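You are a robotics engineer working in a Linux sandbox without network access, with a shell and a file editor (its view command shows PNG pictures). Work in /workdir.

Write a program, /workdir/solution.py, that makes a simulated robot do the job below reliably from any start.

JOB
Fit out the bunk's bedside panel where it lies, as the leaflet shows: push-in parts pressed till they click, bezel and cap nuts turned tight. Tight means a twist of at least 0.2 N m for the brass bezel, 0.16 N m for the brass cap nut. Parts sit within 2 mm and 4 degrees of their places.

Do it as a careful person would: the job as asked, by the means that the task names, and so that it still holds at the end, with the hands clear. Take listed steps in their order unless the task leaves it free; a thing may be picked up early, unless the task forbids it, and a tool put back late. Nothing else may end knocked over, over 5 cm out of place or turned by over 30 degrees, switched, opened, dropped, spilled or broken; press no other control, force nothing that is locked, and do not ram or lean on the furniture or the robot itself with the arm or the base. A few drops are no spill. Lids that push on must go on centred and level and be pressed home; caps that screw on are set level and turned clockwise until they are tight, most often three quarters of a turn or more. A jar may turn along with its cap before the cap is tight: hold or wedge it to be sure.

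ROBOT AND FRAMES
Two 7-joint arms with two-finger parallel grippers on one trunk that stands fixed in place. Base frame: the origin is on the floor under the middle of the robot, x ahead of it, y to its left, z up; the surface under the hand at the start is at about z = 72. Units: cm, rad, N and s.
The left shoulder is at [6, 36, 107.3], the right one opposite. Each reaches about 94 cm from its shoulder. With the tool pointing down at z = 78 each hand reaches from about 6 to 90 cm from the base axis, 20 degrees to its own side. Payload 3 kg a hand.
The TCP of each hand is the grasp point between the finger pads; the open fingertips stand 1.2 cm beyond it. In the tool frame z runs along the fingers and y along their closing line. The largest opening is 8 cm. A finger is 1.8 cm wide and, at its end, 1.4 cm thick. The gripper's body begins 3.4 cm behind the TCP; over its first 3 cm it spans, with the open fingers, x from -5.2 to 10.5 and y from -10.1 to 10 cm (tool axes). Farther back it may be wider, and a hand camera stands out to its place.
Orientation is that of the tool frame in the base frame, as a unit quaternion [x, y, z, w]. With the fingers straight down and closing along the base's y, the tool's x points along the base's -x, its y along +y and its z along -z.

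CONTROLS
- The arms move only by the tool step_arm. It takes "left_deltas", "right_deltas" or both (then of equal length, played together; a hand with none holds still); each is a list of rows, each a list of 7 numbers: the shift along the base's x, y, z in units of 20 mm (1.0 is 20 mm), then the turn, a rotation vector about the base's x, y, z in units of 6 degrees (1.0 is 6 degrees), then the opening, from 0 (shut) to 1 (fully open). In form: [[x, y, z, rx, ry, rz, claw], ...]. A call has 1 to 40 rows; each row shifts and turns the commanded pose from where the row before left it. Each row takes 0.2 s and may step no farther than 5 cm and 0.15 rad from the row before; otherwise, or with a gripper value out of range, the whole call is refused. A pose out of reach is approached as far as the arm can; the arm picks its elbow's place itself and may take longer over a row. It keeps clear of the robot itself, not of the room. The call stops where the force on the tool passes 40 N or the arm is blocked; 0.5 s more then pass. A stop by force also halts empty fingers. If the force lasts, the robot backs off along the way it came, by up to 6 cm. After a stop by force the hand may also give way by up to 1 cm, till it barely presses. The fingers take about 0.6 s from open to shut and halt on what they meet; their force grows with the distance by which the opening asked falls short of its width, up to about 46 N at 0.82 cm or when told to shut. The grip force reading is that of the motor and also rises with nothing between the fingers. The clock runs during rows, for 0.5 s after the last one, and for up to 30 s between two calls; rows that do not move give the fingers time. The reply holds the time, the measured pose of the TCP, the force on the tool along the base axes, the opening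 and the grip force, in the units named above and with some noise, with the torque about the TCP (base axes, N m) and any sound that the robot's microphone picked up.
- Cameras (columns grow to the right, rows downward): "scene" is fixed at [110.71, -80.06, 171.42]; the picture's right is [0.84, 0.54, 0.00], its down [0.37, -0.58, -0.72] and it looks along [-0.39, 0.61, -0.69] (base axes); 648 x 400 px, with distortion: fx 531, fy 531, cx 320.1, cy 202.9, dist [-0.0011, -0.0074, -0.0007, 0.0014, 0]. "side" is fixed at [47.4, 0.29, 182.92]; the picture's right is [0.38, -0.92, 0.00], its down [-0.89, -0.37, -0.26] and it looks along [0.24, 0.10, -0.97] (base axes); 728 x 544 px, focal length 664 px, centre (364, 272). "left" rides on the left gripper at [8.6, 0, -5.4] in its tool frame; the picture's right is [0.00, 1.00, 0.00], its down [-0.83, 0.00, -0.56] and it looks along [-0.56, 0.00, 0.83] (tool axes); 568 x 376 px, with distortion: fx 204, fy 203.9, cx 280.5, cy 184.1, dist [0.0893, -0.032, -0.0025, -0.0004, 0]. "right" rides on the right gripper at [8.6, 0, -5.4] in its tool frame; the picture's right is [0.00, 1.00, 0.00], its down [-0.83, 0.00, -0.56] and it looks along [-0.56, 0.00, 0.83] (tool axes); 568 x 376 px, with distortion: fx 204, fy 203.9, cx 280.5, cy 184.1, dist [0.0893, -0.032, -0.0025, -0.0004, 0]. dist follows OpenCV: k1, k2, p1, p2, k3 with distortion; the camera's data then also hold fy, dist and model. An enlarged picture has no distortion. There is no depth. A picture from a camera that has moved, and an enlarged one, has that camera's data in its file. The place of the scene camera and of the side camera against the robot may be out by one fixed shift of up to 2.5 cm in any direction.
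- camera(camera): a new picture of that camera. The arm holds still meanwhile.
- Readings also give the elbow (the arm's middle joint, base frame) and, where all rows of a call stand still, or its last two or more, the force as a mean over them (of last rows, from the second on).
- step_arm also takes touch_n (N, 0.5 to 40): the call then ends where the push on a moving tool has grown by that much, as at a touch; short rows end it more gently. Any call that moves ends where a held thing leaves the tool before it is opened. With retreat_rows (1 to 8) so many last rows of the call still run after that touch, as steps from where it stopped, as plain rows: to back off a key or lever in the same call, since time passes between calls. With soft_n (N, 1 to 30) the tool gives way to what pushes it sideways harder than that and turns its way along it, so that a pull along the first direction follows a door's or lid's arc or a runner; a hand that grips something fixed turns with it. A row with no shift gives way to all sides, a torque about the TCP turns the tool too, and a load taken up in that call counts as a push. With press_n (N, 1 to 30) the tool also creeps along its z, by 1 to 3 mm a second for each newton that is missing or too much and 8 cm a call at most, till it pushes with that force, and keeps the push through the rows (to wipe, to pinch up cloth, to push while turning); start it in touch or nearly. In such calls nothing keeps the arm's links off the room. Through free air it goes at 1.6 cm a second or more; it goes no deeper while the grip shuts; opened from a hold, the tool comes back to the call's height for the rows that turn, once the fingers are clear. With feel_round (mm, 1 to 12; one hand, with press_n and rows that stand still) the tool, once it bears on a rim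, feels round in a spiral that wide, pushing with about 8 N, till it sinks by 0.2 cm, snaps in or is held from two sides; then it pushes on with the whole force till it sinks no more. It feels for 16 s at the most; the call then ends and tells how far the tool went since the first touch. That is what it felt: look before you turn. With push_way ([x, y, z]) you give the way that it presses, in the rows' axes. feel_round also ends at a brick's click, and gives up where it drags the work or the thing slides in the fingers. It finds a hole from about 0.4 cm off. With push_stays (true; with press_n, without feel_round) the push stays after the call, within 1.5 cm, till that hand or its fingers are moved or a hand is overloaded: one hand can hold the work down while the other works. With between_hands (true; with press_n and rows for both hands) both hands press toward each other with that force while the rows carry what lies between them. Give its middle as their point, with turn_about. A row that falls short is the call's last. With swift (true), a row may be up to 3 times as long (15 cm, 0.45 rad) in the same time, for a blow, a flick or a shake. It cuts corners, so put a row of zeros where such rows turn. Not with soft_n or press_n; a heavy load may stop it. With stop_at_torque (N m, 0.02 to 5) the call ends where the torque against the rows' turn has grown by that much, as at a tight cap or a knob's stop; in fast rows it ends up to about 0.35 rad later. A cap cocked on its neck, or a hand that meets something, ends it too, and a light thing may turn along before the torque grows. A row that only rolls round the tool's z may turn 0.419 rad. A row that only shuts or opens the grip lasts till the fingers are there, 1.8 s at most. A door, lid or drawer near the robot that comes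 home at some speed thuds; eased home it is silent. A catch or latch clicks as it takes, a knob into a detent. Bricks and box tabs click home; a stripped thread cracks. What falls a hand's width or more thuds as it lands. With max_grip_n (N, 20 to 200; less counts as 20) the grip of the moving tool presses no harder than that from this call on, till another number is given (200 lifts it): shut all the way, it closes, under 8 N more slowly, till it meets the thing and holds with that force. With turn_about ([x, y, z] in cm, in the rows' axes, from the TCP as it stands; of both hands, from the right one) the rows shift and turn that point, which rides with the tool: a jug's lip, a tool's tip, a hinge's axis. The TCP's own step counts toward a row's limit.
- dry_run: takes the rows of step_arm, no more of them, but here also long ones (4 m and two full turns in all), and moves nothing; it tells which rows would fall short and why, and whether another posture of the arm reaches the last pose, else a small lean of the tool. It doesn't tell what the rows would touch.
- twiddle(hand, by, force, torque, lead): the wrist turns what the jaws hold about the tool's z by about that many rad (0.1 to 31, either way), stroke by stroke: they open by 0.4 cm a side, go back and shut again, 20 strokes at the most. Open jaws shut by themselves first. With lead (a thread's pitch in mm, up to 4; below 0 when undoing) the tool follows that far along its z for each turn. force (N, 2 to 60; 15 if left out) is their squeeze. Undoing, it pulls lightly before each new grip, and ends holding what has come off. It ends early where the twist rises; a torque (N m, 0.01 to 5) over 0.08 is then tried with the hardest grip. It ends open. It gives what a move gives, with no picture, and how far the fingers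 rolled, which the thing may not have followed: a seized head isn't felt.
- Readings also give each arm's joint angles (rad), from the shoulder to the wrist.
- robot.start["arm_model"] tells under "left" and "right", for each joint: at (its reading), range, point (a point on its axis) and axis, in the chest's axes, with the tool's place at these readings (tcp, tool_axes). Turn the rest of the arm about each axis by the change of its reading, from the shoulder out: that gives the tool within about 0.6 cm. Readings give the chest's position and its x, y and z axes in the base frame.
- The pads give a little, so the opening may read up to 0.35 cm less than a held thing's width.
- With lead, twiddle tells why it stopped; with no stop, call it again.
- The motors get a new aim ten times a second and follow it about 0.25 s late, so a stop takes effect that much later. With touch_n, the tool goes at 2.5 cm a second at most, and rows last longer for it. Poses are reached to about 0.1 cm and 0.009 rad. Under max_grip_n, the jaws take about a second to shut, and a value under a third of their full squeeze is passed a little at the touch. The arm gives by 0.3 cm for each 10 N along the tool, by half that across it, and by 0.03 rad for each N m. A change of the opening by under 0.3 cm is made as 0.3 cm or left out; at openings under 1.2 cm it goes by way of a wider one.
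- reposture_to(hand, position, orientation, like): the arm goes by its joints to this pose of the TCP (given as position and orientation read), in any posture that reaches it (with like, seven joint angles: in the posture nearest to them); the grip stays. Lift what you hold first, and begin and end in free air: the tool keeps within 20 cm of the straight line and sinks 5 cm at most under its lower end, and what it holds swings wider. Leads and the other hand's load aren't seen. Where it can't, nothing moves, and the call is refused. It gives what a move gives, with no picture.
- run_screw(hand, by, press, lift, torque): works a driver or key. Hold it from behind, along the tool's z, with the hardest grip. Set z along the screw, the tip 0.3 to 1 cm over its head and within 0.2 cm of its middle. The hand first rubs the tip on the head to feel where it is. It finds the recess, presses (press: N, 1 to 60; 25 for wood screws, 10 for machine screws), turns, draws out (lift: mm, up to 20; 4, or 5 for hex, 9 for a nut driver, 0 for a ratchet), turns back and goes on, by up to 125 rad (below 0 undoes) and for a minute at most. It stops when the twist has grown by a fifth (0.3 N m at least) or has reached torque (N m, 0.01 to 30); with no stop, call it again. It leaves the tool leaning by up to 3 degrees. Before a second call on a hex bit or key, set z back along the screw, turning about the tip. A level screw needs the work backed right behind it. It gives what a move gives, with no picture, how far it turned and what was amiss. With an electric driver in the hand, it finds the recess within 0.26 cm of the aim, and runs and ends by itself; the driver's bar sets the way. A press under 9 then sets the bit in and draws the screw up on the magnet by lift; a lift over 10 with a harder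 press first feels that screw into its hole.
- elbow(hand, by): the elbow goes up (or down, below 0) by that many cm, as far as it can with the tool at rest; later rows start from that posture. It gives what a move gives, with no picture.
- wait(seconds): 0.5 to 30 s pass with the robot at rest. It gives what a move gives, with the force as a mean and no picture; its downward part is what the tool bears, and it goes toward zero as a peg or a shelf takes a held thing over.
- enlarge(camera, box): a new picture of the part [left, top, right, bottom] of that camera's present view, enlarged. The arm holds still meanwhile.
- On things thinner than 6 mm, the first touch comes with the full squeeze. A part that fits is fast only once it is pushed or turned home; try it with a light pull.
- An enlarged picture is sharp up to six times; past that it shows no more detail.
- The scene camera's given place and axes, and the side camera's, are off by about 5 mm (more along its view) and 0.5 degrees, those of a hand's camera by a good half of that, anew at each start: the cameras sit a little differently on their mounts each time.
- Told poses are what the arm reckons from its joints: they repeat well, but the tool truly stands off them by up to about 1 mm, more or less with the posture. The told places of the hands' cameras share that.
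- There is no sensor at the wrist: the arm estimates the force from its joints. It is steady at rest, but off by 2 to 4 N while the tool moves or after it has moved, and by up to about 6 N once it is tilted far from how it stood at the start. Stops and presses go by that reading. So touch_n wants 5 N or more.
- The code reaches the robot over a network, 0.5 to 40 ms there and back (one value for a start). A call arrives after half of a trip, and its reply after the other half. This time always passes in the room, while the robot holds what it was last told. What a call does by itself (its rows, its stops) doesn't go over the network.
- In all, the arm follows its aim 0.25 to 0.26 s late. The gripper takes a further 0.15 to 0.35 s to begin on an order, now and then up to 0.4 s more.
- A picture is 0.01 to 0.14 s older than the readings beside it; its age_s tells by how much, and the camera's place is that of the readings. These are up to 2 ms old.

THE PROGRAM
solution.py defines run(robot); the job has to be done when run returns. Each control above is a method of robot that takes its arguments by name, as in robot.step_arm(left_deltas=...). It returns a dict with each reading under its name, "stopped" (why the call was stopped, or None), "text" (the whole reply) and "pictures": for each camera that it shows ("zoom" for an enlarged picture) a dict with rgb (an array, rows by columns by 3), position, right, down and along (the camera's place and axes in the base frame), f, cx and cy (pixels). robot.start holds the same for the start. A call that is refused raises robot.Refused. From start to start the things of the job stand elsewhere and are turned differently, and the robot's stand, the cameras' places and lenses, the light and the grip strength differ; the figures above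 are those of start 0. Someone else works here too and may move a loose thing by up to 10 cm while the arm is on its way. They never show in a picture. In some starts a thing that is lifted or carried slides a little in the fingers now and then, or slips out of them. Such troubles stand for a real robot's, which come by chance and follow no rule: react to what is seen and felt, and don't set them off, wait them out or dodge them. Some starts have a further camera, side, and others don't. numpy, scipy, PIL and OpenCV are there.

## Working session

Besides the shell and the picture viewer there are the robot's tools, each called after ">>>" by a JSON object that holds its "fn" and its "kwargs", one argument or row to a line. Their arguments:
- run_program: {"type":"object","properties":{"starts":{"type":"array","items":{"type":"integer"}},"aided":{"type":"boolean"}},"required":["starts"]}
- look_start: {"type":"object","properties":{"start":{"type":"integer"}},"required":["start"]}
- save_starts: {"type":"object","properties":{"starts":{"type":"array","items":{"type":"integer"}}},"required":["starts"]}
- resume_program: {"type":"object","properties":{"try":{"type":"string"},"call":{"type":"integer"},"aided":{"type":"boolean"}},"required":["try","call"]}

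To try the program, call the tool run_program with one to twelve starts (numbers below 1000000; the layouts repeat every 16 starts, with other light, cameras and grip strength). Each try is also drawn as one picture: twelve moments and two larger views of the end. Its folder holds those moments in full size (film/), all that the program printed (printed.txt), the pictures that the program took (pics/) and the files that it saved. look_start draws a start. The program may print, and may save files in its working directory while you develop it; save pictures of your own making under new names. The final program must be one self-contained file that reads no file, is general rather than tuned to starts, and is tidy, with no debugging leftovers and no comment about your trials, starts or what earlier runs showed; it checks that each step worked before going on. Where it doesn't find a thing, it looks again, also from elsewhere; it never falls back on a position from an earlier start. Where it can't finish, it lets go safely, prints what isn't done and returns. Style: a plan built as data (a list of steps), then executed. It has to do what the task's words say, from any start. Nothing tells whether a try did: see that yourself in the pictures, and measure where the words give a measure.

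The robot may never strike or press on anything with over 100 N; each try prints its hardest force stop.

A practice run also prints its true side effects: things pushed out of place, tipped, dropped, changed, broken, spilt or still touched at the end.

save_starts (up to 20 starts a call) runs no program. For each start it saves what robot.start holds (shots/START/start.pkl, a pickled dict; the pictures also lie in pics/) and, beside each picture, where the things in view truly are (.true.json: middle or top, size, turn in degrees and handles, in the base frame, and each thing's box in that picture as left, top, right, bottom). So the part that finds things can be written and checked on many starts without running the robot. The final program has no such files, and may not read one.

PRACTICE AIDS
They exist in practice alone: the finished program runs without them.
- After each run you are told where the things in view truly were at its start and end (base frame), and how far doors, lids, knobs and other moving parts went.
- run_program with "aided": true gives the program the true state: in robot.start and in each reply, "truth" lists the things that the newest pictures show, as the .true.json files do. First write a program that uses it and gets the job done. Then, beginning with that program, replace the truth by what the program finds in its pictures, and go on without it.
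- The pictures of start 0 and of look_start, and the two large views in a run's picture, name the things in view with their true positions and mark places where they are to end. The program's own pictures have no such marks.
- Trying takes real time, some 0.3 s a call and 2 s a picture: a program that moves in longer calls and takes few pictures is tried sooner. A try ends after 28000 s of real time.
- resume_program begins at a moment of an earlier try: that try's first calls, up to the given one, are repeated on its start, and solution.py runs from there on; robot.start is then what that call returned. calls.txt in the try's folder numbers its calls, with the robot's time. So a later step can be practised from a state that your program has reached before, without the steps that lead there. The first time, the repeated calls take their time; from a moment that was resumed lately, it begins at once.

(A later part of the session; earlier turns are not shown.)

```bash
cd /workdir; cat src/b_parts.py src/b_plan.py src/e_arm.py
```

```text
# ---------------------------------------------- the things of the job, in cm

LAMP_AT, SWITCH_AT = (5.0, 10.5), (5.5, -9.0)
MORTISES_AT = (-6.75, 15.0), (-6.75, -5.0)
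PEG_HOLES_AT = (-6.2, -10.0), (-6.2, -15.0)
POCKETS = (-3.02, 1.6, 2.4), (-0.21, 2.0, 2.0), (2.9, 2.38, 2.38)
PANEL_HEIGHT = 3.15


def bore(r, z0, z1, at=(0, 0), lead=0.1):
    """A round hole with a lead-in at its top."""
    return [disc(r, z0, z1 - lead, at, cut=True), disc(r, z1 - lead, z1, at, r + lead, cut=True, creases=False)]


def pin(z0, z1, at=(0, 0)):
    return [disc(0.3, z0, z1 - 0.08, at), disc(0.3, z1 - 0.08, z1, at, 0.22)]


def insert(sx, sy, *more):
    return Shape(box(sx, sy, 0, 0.12, foot=0.12), box(sx, sy, 0.12, 2.9), *more, spacing=0.1)


def bracket(side):
    return Shape(box(1.0, 3.6, -1.4, -1.25, foot=0.12), box(1.0, 3.6, -1.25, 0), box(1.8, 6.5, 0, 5),
                 box(0.7, 1.09, 0, 5, (0.55 * side, -2), cut=True), disc(0.3, 5, 7, (0, 2)))


PANEL = Shape(box(22, 36, -1.9, 0), *bore(2.33, -1.9, 0, LAMP_AT), box(3.54, 9.34, -1.9, 0, SWITCH_AT, cut=True),
              *[box(3.65, 1.045, -1.4, 0, at, cut=True) for at in MORTISES_AT],
              *[piece for at in PEG_HOLES_AT for piece in bore(0.61, -1.4, 0, at)], spacing=0.25)
JIG = Shape(box(25, 4.4, 0, 2.2, (0, 17.4)), box(25, 4.4, 0, 2.2, (0, -17.4)), spacing=1)
RACK = Shape(box(12, 21, 0, 1.9), spacing=0.5)
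RACK_SLOTS = {"left ledge bracket": placed(-3, 5, 1.9, -90), "right ledge bracket": placed(-3, -5, 1.9, -90),
              "ledge board": placed(4.5, 0, 0.4, -90)}
BLOCK = Shape(box(5, 9, 0, 1.8), *bore(0.64, 0.4, 1.8, (0, 2.4)), *bore(0.64, 0.4, 1.8, (0, -2.4)))
LEAFLET = Shape(Piece(False, (14.1, 0), 0, 26.5, (14.1, 21.25), (0.05, 21.25)), spacing=1)


@dataclass(eq=False)
class Kind:
    """What a part looks like, how it can lie and how it can be held."""
    shape: Shape
    colour: str
    ups: list           # the directions of its own that can point up when it lies; the usual one first
    pinches: list       # (closing line, points for the TCP), with the widest opening where that is limited
    round: bool = False
    alike: list = field(default_factory=list)     # turns after which it fits just as well
    mistakes: list = field(default_factory=list)  # motions after which it only looks nearly the same

    @cached_property
    def rests(self):
        """Its poses on a surface at height 0, with its middle over the origin."""
        rests = []
        for up in unit(self.ups):
            R = turn(np.cross(up, Z) if abs(up[2]) < 1 else X, angle_between(up, Z))
            x, y, _ = R @ self.shape.middle
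            rests.append(pose((-x, -y, -(self.shape.hull @ up).min()), R))
        return rests


def turned(shape, colour, heights, ups, offsets=(0, 0.6), end_offsets=(0, 0.4, 0.8)):
    pinches = [(Y, grid(offsets, [0], heights)), (Z, grid(end_offsets, [0], [shape.middle[2]]))]
    return Kind(shape, colour, ups, pinches, round=True)


def boxy(shape, colour, ups, mistakes=()):
    offsets = np.array([-0.9, -0.45, 0, 0.45, 0.9])
    heights = [1.45, 1.8, 2.3, 2.8, 3.3]
    pinches = [(Y, grid(offsets, [0], heights)), (X, grid([0], offsets, heights)),
               (Z, grid(offsets, offsets, [shape.middle[2]]))]
    return Kind(shape, colour, ups, pinches, mistakes=mistakes)


def holed(top, *pieces, depth, room):
    holes = [box(a + room, b + room, top - depth, top, (x, 0), cut=True) for x, a, b in POCKETS]
    return Shape(*pieces, *holes)


def flipped(z):
    return pose(2 * z * Z, turn(X, 180))


HALF_TURN = [placed(yaw=180)]
KINDS = {
    "light can": turned(
        Shape(disc(2.18, 0, 0.12, top=2.3), disc(2.3, 0.12, 2.4), disc(2.85, 2.4, 2.7), disc(2.3, 2.7, 3.8),
              disc(2.12, 2.0, 3.7, cut=True, creases=False), disc(2.12, 3.7, 3.8, cut=True)),
        "black", [1.4, 1.9, 2.5, 3.0, 3.5, 3.8, 4.1], [Z, -Z, (1, 0, 0.24)]),
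    "lamp module": turned(
        Shape(*lathe((0, 1.88), (0.12, 2.0), (2.66, 2.0), (2.78, 1.88)), disc(1.6, 2.78, 2.805), disc(0.68, 2.805, 2.83)),
        "metal", [-0.2, 0.6, 1.4, 2.0, 2.6, 3.1], [Z, -Z, X]),
    "opal lens": turned(
        Shape(disc(2.3, 0, 1.11), disc(2.3, 1.11, 1.3, top=0.8, creases=False), disc(2.12, 0, 0.8, cut=True)),
        "white", [-0.6, -0.3, 1.4, 1.55, 1.7], [Z, -Z]),
    "brass bezel": turned(
        Shape(disc(2.9, 0, 2.62), disc(2.9, 2.62, 2.97, top=2.7), disc(2.45, 0, 2.7, cut=True),
              disc(1.89, 2.7, 2.97, cut=True)),
        "brass", [0.4, 1.2, 1.8, 2.3], [Z, -Z, X]),
    "dimmer knob": turned(
        Shape(disc(1.1, 0, 1.37), disc(1.1, 1.37, 1.57, top=0.98), disc(0.3, 0, 1.0, cut=True), spacing=0.1),
        "black", [-0.2, 0.15, 0.8, 1.4, 1.7], [Z, -Z, X]),
    "brass cap nut": turned(
        Shape(disc(0.8, 0, 0.39), disc(1.25, 0.39, 1.39),
              *lathe((1.39, 1.25), (1.62, 0.95), (1.76, 0.55), (1.8, 0.15), creases=False),
              disc(0.31, 0, 1.2, cut=True), spacing=0.1),
        "brass", [0.0, 0.35, 0.9, 1.4, 1.7], [Z, -Z, X]),
    "peg": turned(
        Shape(disc(0.48, 0, 0.12, top=0.6, creases=False), disc(0.6, 0.12, 1.4), disc(0.9, 1.4, 1.8, top=0.88),
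              *lathe((1.8, 0.88), (2.4, 0.68), (3.2, 0.6), (4.2, 0.53), (5.4, 0.53), creases=False),
              disc(0.53, 5.4, 5.7, top=1.1, creases=False), disc(1.1, 5.7, 6.2),
              *lathe((6.2, 1.1), (6.47, 0.78), (6.6, 0.35), creases=False), spacing=0.12),
        "brown", [4.0, 5.9, 6.3], [(1, 0, 0.05), Z], (0, 0.45, 0.7, 0.95), (0.5, 0.8, 1.05)),
    "rocker insert": boxy(
        insert(1.6, 2.4, box(1.17, 1.8, 2.9, 3.13), Piece(False, (0, 0), 2.96, 3.13, (0.585, 0), (0.585, 0.9), cut=True)),
        "white", [X, Z, -Z, Y], [flipped(1.5)]),
    "charging insert": boxy(
        insert(2.0, 2.0, *[box(0.93, 0.33, 2.87, 2.9, (0, y), cut=True) for y in (-0.4, 0.4)]),
        "blue", [X, Z, -Z, Y], [flipped(1.45), placed(yaw=90)]),
    "dimmer insert": boxy(
        insert(2.36, 2.36, *pin(2.9, 3.9)), "black", [X, Z], [flipped(1.45)]),
    "mounting frame": Kind(
        holed(3.4, box(9.3, 3.5, 0, 0.12, foot=0.12), box(9.3, 3.5, 0.12, 2.65),
              box(10.6, 4.4, 2.65, 3.4), depth=2.0, room=0.05),
        "orange", [Z, -Z, (0, 1, 0.17), (0, -1, 0.17)],
        [(Y, grid([-1.5, 0, 1.5], [0], [0.4, 1.5, 2.4, 3.2, 4.05])),
         (Z, grid([-1.6, 1.3], [-1.5, 0, 1.5], [1.7])), (X, grid([4.7], [-0.3, -0.15, 0, 0.15, 0.3], [3.6, 3.9]), 0.7)]),
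    "switch cover": Kind(
        holed(1.17, box(11.6, 5.2, 0, 1.17), box(10.75, 4.55, 0, 0.89, cut=True), depth=0.28, room=0.17),
        "brass", [Z, -Z],
        [(Y, grid([-1.5, 0, 1.5], [0], [-0.6, -0.3, 1.4, 1.55, 1.7])),
         (X, grid([5.0], [-0.3, -0.15, 0, 0.15, 0.3], [1.45, 1.7]), 0.7)]),
    "left ledge bracket": Kind(
        bracket(1), "wood", [X, -X, Y, -Y],
        [(X, grid([0], [-0.4, 0.4], [2.5, 3.8, 4.5])), (Y, grid([-0.6, 0, 0.6], [0], [2.5, 3.8, 4.5]))]),
    "right ledge bracket": Kind(
        bracket(-1), "wood", [X, -X, Y, -Y],
        [(X, grid([0], [-0.4, 0.4], [2.5, 3.8, 4.5])), (Y, grid([-0.6, 0, 0.6], [0], [2.5, 3.8, 4.5]))]),
    "ledge board": Kind(
        Shape(box(19.3, 1.0, 0, 5.0), spacing=0.25), "wood", [Z, Y, -Y],
        [(Y, grid([-2.5, 0, 2.5], [0], [2.5, 3.5, 4.3])), (Z, grid([-2.5, 0, 2.5], [-0.9, 0, 0.9], [2.5]))],
        alike=HALF_TURN),
    "book bar": Kind(
        Shape(box(22.4, 1.8, 0, 1.0), *bore(0.34, 0, 1, (10, 0)), *bore(0.34, 0, 1, (-10, 0))),
        "brown", [Z, Y],
        [(Y, grid([-5, -3, 0, 3, 5], [0], [-0.4, 0.5, 1.4, 1.6])), (Z, grid([-3, 0, 3], [-0.7, 0, 0.7], [0.5]))],
        alike=HALF_TURN),
}


# ----------------------------------------------------------------- the plan

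@dataclass
class Step:
    """One part to fit. Poses and points are in the panel's frame, whose origin is the middle of its top."""
    part: str
    seat: np.ndarray    # the part's pose when it is home
    travel: float       # how far it goes from first entering until it is home
    how: str = "click"  # "click", "lay" or "screw"
    hold: float = 0.0   # how far it has to be in before it may be let go
    press: tuple = None  # its height where fingertips can press it home, and their opening for that
    torque: float = 0.0
    pitch: float = 0.0  # mm


def seat(at, z, dx=0.0, dy=0.0):
    return placed(at[0] + dx, at[1] + dy, z, -90)


PLAN = [
    Step("mounting frame", seat(SWITCH_AT, -2.65), 2.65, hold=1.2, press=(3.4, 2.4)),
    Step("light can", seat(LAMP_AT, -2.4), 2.4, hold=1.2, press=(3.8, 3.0)),
    Step("rocker insert", seat(SWITCH_AT, -1.25, dy=3.02), 2.0, hold=1.0, press=(2.9, 0)),
    Step("charging insert", seat(SWITCH_AT, -1.25, dy=0.21), 2.0, hold=1.0, press=(2.9, 0)),
    Step("dimmer insert", seat(SWITCH_AT, -1.25, dy=-2.9), 2.0, hold=1.0, press=(2.9, 1.25)),
    Step("lamp module", seat(LAMP_AT, -0.4), 1.8, hold=1.0, press=(2.8, 0)),
    Step("switch cover", seat(SWITCH_AT, 0.0), 0.9, hold=0.5, press=(1.17, 2.9)),
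    Step("opal lens", seat(LAMP_AT, 1.6), 0.8, "lay", hold=0.4, press=(1.3, 0)),
    Step("dimmer knob", seat(SWITCH_AT, 1.7, dy=-2.9), 0.95, hold=0.5, press=(1.57, 0)),
    Step("brass bezel", seat(LAMP_AT, 0.3), 2.4, "screw", hold=2.1, torque=0.2, pitch=2.0),
    Step("left ledge bracket", seat(MORTISES_AT[0], 0.0), 1.4, hold=0.9, press=(5, 0)),
    Step("right ledge bracket", seat(MORTISES_AT[1], 0.0), 1.4, hold=0.9, press=(5, 0)),
    Step("ledge board", seat((-8.75, 5.0), 0.0), 5.0, "lay", hold=3.0, press=(5, 0)),
    Step("book bar", seat((-4.75, 5.0), 5.0), 2.0, "lay", hold=1.2, press=(1.0, 0)),
    Step("brass cap nut", seat(MORTISES_AT[0], 6.0, dx=2.0), 1.0, "screw", hold=0.27, torque=0.16, pitch=1.0),
    Step("brass cap nut", seat(MORTISES_AT[1], 6.0, dx=2.0), 1.0, "screw", hold=0.27, torque=0.16, pitch=1.0),
    Step("peg", seat(PEG_HOLES_AT[0], -1.4), 1.4, hold=0.8, press=(6.6, 0)),
    Step("peg", seat(PEG_HOLES_AT[1], -1.4), 1.4, hold=0.8, press=(6.6, 0)),
]


# ----------------------------------------------------------------- the arms

DOWN = np.diag([-1.0, 1.0, -1.0])
UPPER_ARM, FOREARM, FOREARM_BEND, WRIST_OFFSET, HAND_LENGTH = 32.66, 39.28, 0.212, 8.8, 20.7
ROLL_MIDDLE, ROLL_RANGE = -0.785, 2.862
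OPEN = 8.0


class Trouble(Exception):
    """Something did not go as it was meant to."""


class DeadEnd(Trouble):
    """A trouble that no further attempt will mend."""


def pointing(p, yaw, tilt=0.0):
    """A pose with the fingers down; a tilt above zero lowers the camera's side."""
    return pose(p, turn(Z, yaw) @ turn(Y, -tilt) @ DOWN)


def lean_of(tools):
    return angle_between(tools[..., :3, 2], -Z)


def swing_and_yaw(tool):
    """An orientation as a yaw that is followed by a swing, given as a rotation vector."""
    swing = unit(np.cross(-Z, tool[:3, 2])) * np.radians(lean_of(tool))
    return swing, heading(-Rotation.from_rotvec(-swing).apply(tool[:3, 0]))


def dot(a, b):
    return (a * b).sum(-1, keepdims=True)


@dataclass
class Posture:
    """The arm with its elbow up."""
    slack: np.ndarray   # what is left of its reach
    twist: np.ndarray   # joint 5
    bend: np.ndarray    # joint 6
    roll: np.ndarray    # joint 7, from the middle of its range
    housing: np.ndarray  # points along the axis of joint 6

    @property
    def cost(self):
        room = ROLL_RANGE - abs(self.roll)
        possible = (self.slack > 0.08) & (self.slack < 45) & (room > 0.25) & (self.bend > 0.15) & (abs(self.twist) < 1.9)
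        strain = (0.6 / np.maximum(self.slack + 0.1, 0.1) + np.clip(1 - room / 0.7, 0, 1)
                  + 3 * np.clip(0.5 - self.bend, 0, 1) + 2 * np.clip(abs(self.twist) - 1.3, 0, 1))
        return np.where(possible, strain, np.inf)


class Arm:
    def __init__(self, robot, readings, catches, name):
        self.robot, self.readings, self.catches, self.name = robot, readings, catches, name
        self.side = 1 if name == "left" else -1
        self.shoulder = np.add(readings["chest position"], (6, 36 * self.side, 0))
        self.lens = robot.start["pictures"][name]
        self.told_offset = self.pose[:3, 3] - (camera_pose(self.lens) @ inv(MOUNT))[:3, 3]
        self.mount, self.table_rgb = MOUNT.copy(), None
        self.asked, self.parked, self.strayed = OPEN, False, False
        self.held, self.grip = None, None  # the part in the hand, and its pose in the tool's frame

    def call(self, control, **arguments):
        reply = getattr(self.robot, control)(**arguments)
        self.readings.update(reply)
        heard = " ".join(re.findall(r"^heard:.*", reply["text"], re.MULTILINE))
        self.catches += [sound != "pop" for sound in re.findall("snap|click|pop", heard)]
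        if self.held:
            self.held.pose = self.pose @ self.grip
        return reply

    def read(self, name):
        return np.array(self.readings[f"{self.name}_{name}"], float)

    @property
    def pose(self):
        return pose(self.read("position"), Rotation.from_quat(self.read("orientation")).as_matrix())

    @property
    def joints(self):
        return self.read("joint angles")

    @property
    def opening(self):
        return float(self.read("gripper_width"))

    @property
    def gripping(self):
        return self.opening > 0.25

    def posture(self, tools):
        x, z = tools[..., :3, 0], tools[..., :3, 2]
        flange = tools[..., :3, 3] - HAND_LENGTH * z - self.shoulder
        forearm = offset = unit(flange * [1, 1, 0])
        for _ in range(7):
            before, offset = offset, unit(forearm - dot(forearm, z) * z)
            wrist = flange - WRIST_OFFSET * offset
            reach, out = norm(wrist)[..., None], unit(wrist * [1, 1, 0])
            cosine = (FOREARM ** 2 + reach ** 2 - UPPER_ARM ** 2) / (2 * FOREARM * reach)
            slope = np.arcsin(wrist[..., 2:] / reach) - np.arccos(np.clip(cosine, -1, 1)) - FOREARM_BEND
            forearm = np.cos(slope) * out + np.sin(slope) * Z
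        level = np.cross(Z, out)
        twist = np.arctan2(dot(z, level), dot(z, np.cross(level, forearm)))
        roll = -self.side * np.arctan2(dot(x, np.cross(offset, z)), -dot(x, offset))
        roll = np.radians(wrapped(np.degrees(roll - ROLL_MIDDLE)))
        housing = np.stack([self.shoulder + wrist + side * np.cross(offset, z) for side in (-7, 0, 7)], -2)
        bend = np.arctan2(dot(forearm, offset), dot(forearm, z)) * (dot(offset, before) > 0.99)
        return Posture(UPPER_ARM + FOREARM - reach[..., 0], twist[..., 0], bend[..., 0], roll[..., 0], housing)

    def way(self, start, goal, stride=3.5):
        """Poses that lead from one pose to another, with the yaw going the way that the wrist allows."""
        (swing0, yaw0), (swing1, yaw1) = swing_and_yaw(start), swing_and_yaw(goal)
        ends = np.array([start, goal])
        bearings, rolls = heading(ends[:, :3, 3] - self.shoulder), np.degrees(self.posture(ends).roll)
        foreseen = bearings[1] - bearings[0] + self.side * (rolls[1] - rolls[0])
        spin = foreseen + wrapped(yaw1 - yaw0 - foreseen)
        shift, angle = goal[:3, 3] - start[:3, 3], norm(swing1 - swing0) + np.radians(abs(spin))
        rows = int(np.ceil(max(norm(shift) / stride, angle / 0.14, 1)))
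        return [pose(start[:3, 3] + t * shift, Rotation.from_rotvec(swing0 + t * (swing1 - swing0)).as_matrix()
                     @ turn(Z, yaw0 + t * spin) @ DOWN) for t in np.arange(1, rows + 1) / rows]

    def follow(self, poses, opening=None, **options):
        """Moves through poses, one to a row, and gives the robot's reply."""
        self.asked, self.parked = self.asked if opening is None else opening, False
        rows = [[*(b[:3, 3] - a[:3, 3]) / 2, *np.degrees(rotvec(b[:3, :3] @ a[:3, :3].T)) / 6, self.asked / OPEN]
                for a, b in zip([self.pose, *poses], poses)]
        for i in range(0, len(rows), 40):
            reply = self.call("step_arm", **{f"{self.name}_deltas": np.array(rows[i:i + 40]).tolist()}, **options)
            if reply["stopped"]:
                break
        return reply

    def go(self, goal, opening=None, stride=2.0, rest=1, **options):
        """Moves in a straight line."""
        return self.follow(self.way(self.pose, goal, stride) + [goal] * rest, opening, **options)

    def stay(self, rows, opening=None, **options):
        return self.follow([self.pose] * rows, opening, **options)

    def lookout(self, x, y, z, yaw, tilt):
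        return pointing((x, y * self.side, z), yaw * self.side, tilt)

    def lookouts(self, spot, z, ways):
        """Poses over a spot, or as near to it as the arm reaches with ease."""
        out = (spot - self.shoulder) * [1, 1, 0]
        x, y, _ = self.shoulder + unit(out) * min(norm(out), 72)
        return [pointing((x, y, z + higher), heading(out) + self.side * yaw, tilt) for yaw, tilt, higher in ways]

    def picture(self, box):
        box = [int(round(edge)) for edge in box]
        return View(self.call("enlarge", camera=self.name, box=box)["pictures"]["zoom"], self)

    def wide(self):
        return self.picture([0, 0, *self.lens["rgb"].shape[1::-1]])

    def zoom(self, points, margin=0.5):
        """An enlarged picture that holds the points and so many centimetres around them."""
        lens, size = self.lens, np.array(self.lens["rgb"].shape[1::-1])
        P = apply(inv(self.pose @ self.mount), points)
        depth = np.maximum(P[:, 2:], 1.0)
        flat = np.clip(P[:, :2] / depth, -1.3, 1.3)
        r2, (k1, k2) = np.minimum(dot(flat, flat), 2.5), lens["dist"][:2]
        uv = flat * (1 + k1 * r2 + k2 * r2 ** 2) * lens["f"] + [lens["cx"], lens["cy"]]
        reach = margin * lens["f"] / depth
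        low, high = np.clip((uv - reach).min(0), 0, size), np.clip((uv + reach).max(0), 0, size)
        half = size / 2 * np.clip(((high - low) / size).max(), 1 / 6, 1)
        middle = np.clip((low + high) / 2, half, size - half)
        return self.picture([*middle - half, *middle + half])
```

```bash
cd /workdir; cat src/f_planner.py
```

```text
# -------------------------------------------------------- room for the hand

def ring(r, z):
    return np.array([turn(Z, a) @ (r, 0, z) for a in range(0, 360, 30)])


FINGER_POINTS = np.vstack([grid([-0.9, 0, 0.9], [0, 0.72, 1.45], [1.2]),
                           grid([-0.9, 0.9], [0, 0.72, 1.45], [0.3, -0.6]),
                           grid([-1.1, 0, 1.1], [2.05], [-1.4]), grid([-1.2, 0, 1.2], [1.2, 2.0, 2.7], [-2.3])])
BODY_POINTS = np.vstack([grid([-2, 0, 2], spread(-10, 10, 1.7), [-3.45]),
                         grid([-2.2, 2.2], spread(-10, 10, 2), [-7, -10.5]),
                         grid([-5.2, -3.6], [-1.5, 0, 1.5], [-4.2, -6.3, -8.5]),
                         *[grid([x], [-1.3, 0, 1.3], [z]) for x, z in ((9.64, -4.7), (7.56, -6.1), (11.04, -6.77))],
                         [(4.5, 0, -8.3), (6.5, 0, -7.3)], ring(4.7, -11), ring(4.7, -14), ring(4.7, -17)])
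SLIDE = 2.8  # how much lower a part may come to hang when it slides in the fingers
CELL, MAP_CORNER, MAP_CELLS = 0.1, np.array([30.0, -85.0]), np.array([1000, 1700])


def finger_points(tools, widths, gaps):
    """Points around the room that the fingers sweep between a width and a wider gap."""
    half = np.where(FINGER_POINTS[:, 1] > 0.3, np.reshape(gaps, (-1, 1)), np.reshape(widths, (-1, 1))) / 2
    one = FINGER_POINTS + half[..., None] * Y
    return apply(tools, np.concatenate([one, one * [1, -1, 1]], 1))


def cells_of(P):
    return np.clip(np.rint((P[..., :2] - MAP_CORNER) / CELL).astype(int), 0, MAP_CELLS - 1)


@cache
def tops_of(shape, packed_pose):
    """The cells that a shape covers and its height over each."""
    body = Body("", shape, "", np.frombuffer(packed_pose).reshape(4, 4))
    cells = cells_of(apply(body.pose, shape.corners))
    rows, columns = (np.arange(low, high + 1) for low, high in zip(cells.min(0), cells.max(0)))
    spots = grid(rows, columns, [0]) * CELL + [*MAP_CORNER, 150]
    tops = 150 - body.cast(spots, np.tile(-Z, (len(spots), 1)))
    return np.ix_(rows, columns), tops.reshape(len(rows), len(columns))


class Heights:
    """How high things stand over each spot, with narrow and wide margins around them."""

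    def __init__(self, world, but=(), coming=()):
        self.floor = world.table_z
        self.exact = np.full(MAP_CELLS, self.floor, np.float32)
        for body in [*world.bodies(but), *coming]:
            window, tops = tops_of(body.shape, body.pose.tobytes())
            self.exact[window] = np.maximum(self.exact[window], tops)
        self.tight, self.roomy, self.wide = (cv2.dilate(self.exact, np.ones((n, n), np.uint8)) for n in (3, 15, 81))

    @staticmethod
    def over(tops, P):
        cells = cells_of(P)
        return P[..., 2] - tops[cells[..., 0], cells[..., 1]]

    def room(self, arm, tools, widths, gaps):
        """How far each tool could sink before it comes too near to something, and what crowding costs."""
        fingers, body = finger_points(tools, widths, gaps), apply(tools, BODY_POINTS)
        tips = self.over(self.tight, fingers).min(1)
        hand = np.minimum(self.over(self.roomy, body).min(1),
                          self.over(self.wide, arm.posture(tools).housing).min(1) - 5.6)
        beside = self.over(self.roomy, fingers).min(1) < np.minimum(tips, 0.3) - 0.1
        crowding = 0.8 * beside + 0.5 * np.clip((0.3 - tips) / 0.2, 0, 1) + 2 * np.clip((0.8 - hand) / 0.55, 0, 1)
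        return np.minimum(tips - 0.1, hand - 0.25), crowding

    def clear_above(self, arm, tool, least):
        """The pose so far above another, or farther, at which the fingers have room at any opening."""
        gaps = spread(0, OPEN, 1)
        return raised(tool, max(least, 0.5 - self.room(arm, np.array([tool] * len(gaps)), gaps, gaps)[0].min()))

    def hidden(self, tools, spot):
        """Whether something stands between the hand's camera and a spot."""
        eyes = apply(tools, MOUNT[:3, 3])[:, None]
        return self.over(self.tight, spot + spread(0.15, 0.9, 0.07)[:, None] * (eyes - spot)).min(1) < 0

    def cruise(self, arm, way):
        """The height at which the TCP has to go for the hand and what it holds to clear all along a way."""
        tools = np.array(way)
        hand = [finger_points(tools, 0, OPEN), finger_points(tools, 0, arm.opening), apply(tools, BODY_POINTS)]
        load = [apply(tools @ arm.grip, arm.held.shape.hull)] if arm.held else []
        near = cv2.dilate(self.roomy, np.ones((21, 21), np.uint8))
        room = np.min([np.minimum(self.over(near, P) - margin, P[..., 2] - self.floor - 4.3).min(1)
                       for points, margin in ((hand, 1.2), (load, SLIDE)) for P in points], 0)
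        return np.where(room < 0, tools[:, 2, 3] - room, 0).max()


# ------------------------------------------------------------------- grasps

@dataclass
class Grasps:
    tools: np.ndarray   # in the part's frame
    widths: np.ndarray
    gaps: np.ndarray    # the opening with which the fingers come and go
    costs: np.ndarray


class Contact:
    """How the pads of many tools meet a shape when they close on it from a gap."""

    def __init__(self, shape, tools, gap=OPEN, spacing=0.3):
        pad = grid(spread(-0.85, 0.85, spacing), [0], spread(-0.55, 1.15, spacing))
        lines = np.repeat(tools[:, :3, 1], len(pad), 0)
        depths = [shape.cast(apply(tools, pad + side * gap / 2 * Y).reshape(-1, 3), -side * lines) for side in (1, -1)]
        faces = gap / 2 - np.minimum(depths, 99).reshape(2, len(tools), len(pad))
        outer = faces.max(2)
        touches = faces > outer[..., None] - 0.06
        spots = (touches[..., None] * pad).sum(2) / touches.sum(2)[..., None]
        radii = touches * norm(pad - spots[:, :, None])
        self.tools, self.widths = tools.copy(), outer.sum(0)
        self.tools[:, :3, 3] += tools[:, :3, 1] * (outer[0] - outer[1])[:, None] / 2
        self.spot, self.skew = spots.mean(0), norm(spots[0] - spots[1])
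        self.span, self.moment = radii.max(2).min(0), radii.mean(2).min(0)
        self.hull = apply(np.linalg.inv(self.tools), shape.hull)

    @property
    def sound(self):
        """Whether the pads have a hold and no other part of the hand is in the way."""
        hull = self.hull
        by_finger = hull * [1, 0, 1] + (np.abs(hull) - self.widths[:, None, None] / 2) * Y
        clear = (PALM.distance(hull).min(1) > 0.25) & (norm(hull - MOUNT[:3, 3]).min(1) > 3.0)
        for link, T in FINGER[1:]:
            clear &= link.distance(apply(inv(T), by_finger)).min(1) > 0
        return clear & (self.widths > 0.4) & (self.widths < OPEN - 0.7) & (self.span > 0.22)

    @property
    def costs(self):
        return 0.5 / (0.25 + self.span) + 0.05 / (0.03 + self.moment) + abs(self.spot[:, 0])


def pinch_grasps(shape, axis, points, web=None):
    """The grasps that close along one axis of a shape, from all round that axis.

    To pinch the web between a pocket and the part's end, the fingers open by just that much and go in from above.
    """
    tools = np.array([pose(p, np.array([np.cross(y, z), y, z]).T) for p in points for y in (axis, -axis)
                      for z in (turn(axis, a) @ np.roll(axis, 1) for a in range(0, 360, 15))])
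    contact = Contact(shape, tools, 2.0 if web else OPEN, 0.15 if web else 0.3)
    tools, widths, sound = contact.tools, contact.widths, contact.sound & (contact.skew < (0.5 if web else 0.1))
    gaps = np.minimum(widths + web if web else np.full(len(tools), np.ptp(shape.hull @ axis) + 1.0), OPEN)
    if web:
        on_the_way = finger_points(tools, gaps, gaps) + grid([0], [-0.15, 0.15], spread(0, 1.5, 0.1))[:, None, None]
        sound &= (shape.distance(on_the_way).min((0, 2)) > -0.02) & (lean_of(tools) < 35)
    lever = norm(np.cross(shape.middle - apply(tools, contact.spot[:, None])[:, 0], tools[:, :3, 1]))
    out_of_sight = np.maximum(contact.hull[..., 0].max(1) - 8.5, 0)
    costs = contact.costs + 0.15 * lever + 0.6 * out_of_sight + 3.0 * bool(web)
    return [values[sound] for values in (tools, widths, gaps, costs)]


@cache
def grasps_of(kind):
    pinches = [pinch_grasps(kind.shape, *pinch) for pinch in kind.pinches]
    return Grasps(*(np.concatenate(values) for values in zip(*pinches)))


def rough_grasps(part, arms, heights):
    """Grasps for a part at the end of the reach or in a corner: on whatever edges and faces the pads can meet."""
    arm = min(arms, key=lambda arm: norm(arm.shoulder - part.middle))
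    points, tools = apply(part.pose, part.shape.hull), []
    far = norm(arm.shoulder - part.middle) > 85
    bearings = heading(part.middle - arm.shoulder) + (spread(-60, 60, 6) if far else spread(-180, 174, 6))
    for bearing, lean, side in itertools.product(bearings, spread(0, 45, 4) if far else (0, 15, 30), (1, -1)):
        own = points @ turn(Z, bearing)
        (near, right, low), (beyond, left, top) = own.min(0), own.max(0)
        if left - right < OPEN - 0.5:
            spots = grid(spread(near, beyond, max(0.35, (beyond - near) / 14)), [(left + right) / 2],
                         spread(low + 1.4, top + 1.1, 0.3)) @ turn(Z, bearing).T
            tools += [pointing(p, bearing + 90 - 90 * side, side * lean) for p in spots]
    tools = np.reshape(tools, (-1, 4, 4))
    tools = tools[np.isfinite(arm.posture(tools).cost)]
    tools = tools[::len(tools) // 12000 + 1]
    extents = np.ptp(tools[:, :3, 1] @ points.T, axis=1)
    tools = tools[heights.room(arm, tools, extents, extents + 1)[0] > 0]
    contact = Contact(part.shape, inv(part.pose) @ tools[::len(tools) // 2500 + 1], spacing=0.15)
    extents = np.ptp(contact.hull[..., 1], axis=1)
    short, skew = 1 - contact.widths / extents, contact.skew / extents
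    sound = contact.sound & (short < 0.06) & (skew < 0.4)
    costs = contact.costs + 30 * short + 3 * skew + 0.3 * abs(contact.hull[..., 0].mean(1))
    best = np.argsort(np.where(sound, costs, np.inf))[:min(sound.sum(), 500)]
    return Grasps(contact.tools[best], contact.widths[best], np.minimum(extents[best] + 1, OPEN), costs[best])


# ---------------------------------------------------------- planning a move

SPINS = np.array([placed(yaw=yaw) for yaw in range(0, 360, 15)])
SPOTS = np.vstack([grid([-9.0, -1.5, 9.0], [-16, -8, 0.5, 8, 16], [0]),
                   grid([-14, -6], [-38, -29, 29, 38], [-PANEL_HEIGHT])])
MOVE_COST = 4.0


@dataclass
class Place:
    """Where a part lies or can be put."""
    pose: np.ndarray
    cost: float = 0.0
    host: Body = None       # what it goes into
    travel: float = 0.0     # how far it goes into that
    hold: float = 0.0       # how far it has to be in before it may be let go
    step: Step = None       # the step of the plan, if this is its seat

    def poses(self, kind):
        """The poses that all come to the same here."""
        alike = kind.alike if self.step else []
        return self.pose @ (SPINS if kind.round else np.array([np.eye(4), *alike]))


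@dataclass
class Move:
    """A part is carried to a place, or, with no width between the fingers, dragged there under their tips."""
    part: Part
    arm: Arm
    grasp: np.ndarray   # the tool's pose in the part's frame
    width: float
    gap: float
    place: Place
    goal: np.ndarray    # the part's pose there
    cost: float
    rough: bool = True  # whether the part may turn as the fingers close
    start: np.ndarray = None  # the part's pose when it was taken up


def cheapest(moves):
    return min((move for move in moves if move and np.isfinite(move.cost)), key=lambda move: move.cost, default=None)


class Planner:
    """Finds the cheapest series of moves that brings a part to its seat, with room for what is coming."""

    def __init__(self, world, arms, part, step, coming=(), gone=()):
        self.world, self.arms, self.part, self.kind = world, arms, part, part.kind
        self.grasps, self.heights = grasps_of(part.kind), Heights(world, [part, *gone], coming)
        self.seat = Place(world.panel.pose @ step.seat, 0.0, world.panel, step.travel, step.hold, step)

    def rate(self, place, grasps, heights):
        """For each arm and grasp: what it costs to hold the part so at a place, and the tool's pose for that."""
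        step, tools = place.step, place.poses(self.kind)[:, None] @ grasps.tools
        leans, rolls = lean_of(tools), abs(tools[..., 2, 1])
        most = 61 if step is None else 1 if step.how == "screw" else 46
        spare = place.travel - place.hold if step and step.how != "screw" else 0
        foot = place.pose[:3, 3] + place.travel * Z if place.host else apply(place.pose, self.kind.shape.middle)
        costs = np.full((len(self.arms), *leans.shape), np.inf)
        for a, arm in enumerate(self.arms):
            k, g = np.nonzero((leans < most) & (rolls < (0.2 if place.host else 0.55)))
            strain = arm.posture(tools[k, g]).cost
            k, g, strain = (values[np.isfinite(strain)] for values in (k, g, strain))
            if len(k):
                room, crowding = heights.room(arm, tools[k, g], grasps.widths[g], grasps.gaps[g])
                blind = heights.hidden(pose((place.travel + 2) * Z) @ tools[k, g], foot + 0.3 * Z)
                overhead = norm((apply(tools[k, g], MOUNT[:3, 3]) - foot)[:, :2]) < 3
                sight = np.array([leans[k, g], rolls[k, g], np.maximum(-tools[k, g, 2, 0], 0), blind, overhead]).T @ (
                    (0.17, 8, 4, 3, 0) if step else (0.015, 8, 0.5, 1.5, 4 * bool(place.host)))
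                short = (room < 0) * (1 - 0.5 * room)
                turning = (8 * norm(grasps.tools[g, :2, 3]) + 2 * strain) * bool(step and step.how == "screw")
                costs[a, k, g] = np.where(room < -spare, np.inf, strain + crowding + sight + short + turning)
        return costs.min(1), tools[costs.argmin(1), np.arange(len(grasps.tools))]

    def stations(self, rests):
        """The places where the part can be put down to be gripped anew."""
        kind, heights, places = self.kind, self.heights, []
        for rest, spot in itertools.product(rests, SPOTS):
            hull = apply(rest, kind.shape.hull)
            feet, on_end = hull[hull[:, 2] < 0.06], abs(rest[2, 2]) > 0.9
            steady = np.ptp(feet[:, :2], axis=0).max() > 0.4 * hull[:, 2].max()
            for yaw in [] if not steady else [0] if kind.round and on_end else range(0, 360, 30):
                T = self.world.panel.pose @ placed(*spot, yaw)
                borne = (np.abs(heights.over(heights.exact, apply(T, feet))) < 0.1).mean() > 0.95
                if borne and heights.over(heights.roomy, apply(T, hull)).min() > -0.05 and self.on_table(apply(T, hull)):
                    places.append(Place(T @ rest, 1.5 * (kind.round and not on_end)))
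        if self.part.name == "peg":
            block = self.world.block
            places += [Place(block.pose @ placed(0, y, 0.4), 0.0, block, 1.4, 1.2) for y in (-2.4, 2.4)]
        return places

    def on_table(self, points):
        return apply(inv(self.world.panel.pose), points)[:, 0].min() > -18.5

    def routes(self, rests):
        """Places to go to, each with the least cost of the moves that are still needed from there."""
        places = [self.seat, *self.stations(rests)]
        holds = np.array([self.rate(place, self.grasps, self.heights)[0] for place in places])
        costs, onward = [place.cost for place in places], np.r_[0, np.full(len(places) - 1, np.inf)]
        for _ in range(4):
            ends = (holds + (onward + costs)[:, None, None]).min(0) + self.grasps.costs + MOVE_COST
            onward[1:] = (holds[1:] + ends).min((1, 2))
        return [(cost, place) for cost, place in zip(onward + costs, places) if np.isfinite(cost)]

    def grip_cost(self, shift=0.0):
        """What it costs to grip the part where it lies, or after a shift."""
        picks, _ = self.rate(Place(shifted(self.part.pose, shift)), self.grasps, self.heights)
        return (picks + self.grasps.costs).min()

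    def best_move(self, routes, grasps, heights):
        part, best = self.part, None
        picks, pick_tools = self.rate(Place(part.pose), grasps, heights)
        for tool in part.failures:
            picks += 3.0 * (np.abs(pick_tools - tool).max((2, 3)) < 0.5)
        picks += grasps.costs + MOVE_COST
        for onward, place in sorted(routes, key=lambda route: route[0]):
            if onward + picks.min() >= (best.cost if best else np.inf):
                break
            holds, tools = self.rate(place, grasps, self.heights)
            a, g = np.unravel_index((picks + holds).argmin(), picks.shape)
            grasp = inv(part.pose) @ pick_tools[a, g]
            best = cheapest([best, Move(part, self.arms[a], grasp, grasps.widths[g], grasps.gaps[g], place,
                                        tools[a, g] @ inv(grasp), picks[a, g] + holds[a, g] + onward,
                                        grasps is not self.grasps)])
        return best

    def plan(self, aside=False):
        """The move to make next, or None if the part cannot be brought to its seat."""
        kind, up, panel_z = self.kind, self.part.pose[2, :3], self.world.panel.pose[2, 3]
        heights = Heights(self.world, [self.part]) if aside else self.heights
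        direct = None if aside else self.best_move([(0, self.seat)], self.grasps, heights)
        if direct and direct.cost < 9.5:
            return direct

        def as_it_lies(T):
            return T[2, :3] @ up > 0.9 or kind.round and abs(T[2, 2] - up[2]) < 0.2

        for rests in ([rest for rest in kind.rests if rest[2, 2] > 0.99 or as_it_lies(rest)], kind.rests):
            routes = self.routes(rests)
            if aside:
                routes = [(cost + 5 * (place.pose[2, 3] > panel_z - 0.1), place) for cost, place in routes
                          if not place.step]
            move = self.best_move(routes, self.grasps, heights)
            if routes and (move is None or move.arm.posture(self.part.pose @ move.grasp).slack < 0.5):
                rough = rough_grasps(self.part, self.arms, heights)
                level = [(cost, place) for cost, place in routes if not place.host and as_it_lies(place.pose)]
                move = cheapest([move, self.best_move(level, rough, heights) if len(rough.tools) else None])
            if move:
                return move
        return None

    def drag(self):
        """A move that drags the part to where it can be gripped, or None."""
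        part, heights, moves = self.part, self.heights, []
        hull = apply(part.pose, part.shape.hull)
        crown = hull[hull[:, 2] > hull[:, 2].max() - 0.1].mean(0)
        tools = np.array([pointing(crown, yaw, tilt) @ pose((-0.9 * np.sign(tilt), 0, -1.2))
                          for yaw in range(0, 360, 30) for tilt in range(-45, 46, 15)])
        for far, bearing in itertools.product((2, 3.5, 6, 9), range(0, 360, 20)):
            shift = turn(Z, bearing) @ (far, 0, 0)
            free = heights.over(heights.exact, hull + spread(0.1, 1, 0.1)[:, None, None] * shift).min() > -0.15
            grip = self.grip_cost(shift) if free and self.on_table(hull + shift) else np.inf
            for arm in self.arms if np.isfinite(grip) else []:
                costs = grip + 0.2 * far + 0.02 * lean_of(tools) + 2 * MOVE_COST
                for way in (pose(t * shift) @ tools for t in (0, 0.5, 1)):
                    room, crowding = heights.room(arm, way, 0, 0)
                    costs += np.where(room > 0, (arm.posture(way).cost + crowding) / 3, np.inf)
                goal = shifted(part.pose, shift)
                moves.append(Move(part, arm, inv(part.pose) @ tools[costs.argmin()], 0, 0, Place(goal), goal, costs.min()))
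        return cheapest(moves)

    def somewhere(self, move):
        """A move that puts the part down from the grip in which it is held."""
        grasp = inv(move.arm.grip)
        grasps = Grasps(grasp[None], np.array([move.width]), np.array([move.gap]), np.zeros(1))
        a, moves = self.arms.index(move.arm), []
        for place in self.stations(self.kind.rests):
            holds, tools = self.rate(place, grasps, self.heights)
            cost = holds[a, 0] + place.cost + 0.05 * norm(place.pose[:3, 3] - self.part.middle)
            if not place.host:
                moves.append(replace(move, grasp=grasp, place=place, goal=tools[a, 0] @ inv(grasp), cost=cost, rough=True))
        return cheapest(moves) or replace(move, grasp=grasp, place=Place(move.start), goal=move.start, rough=True)
```

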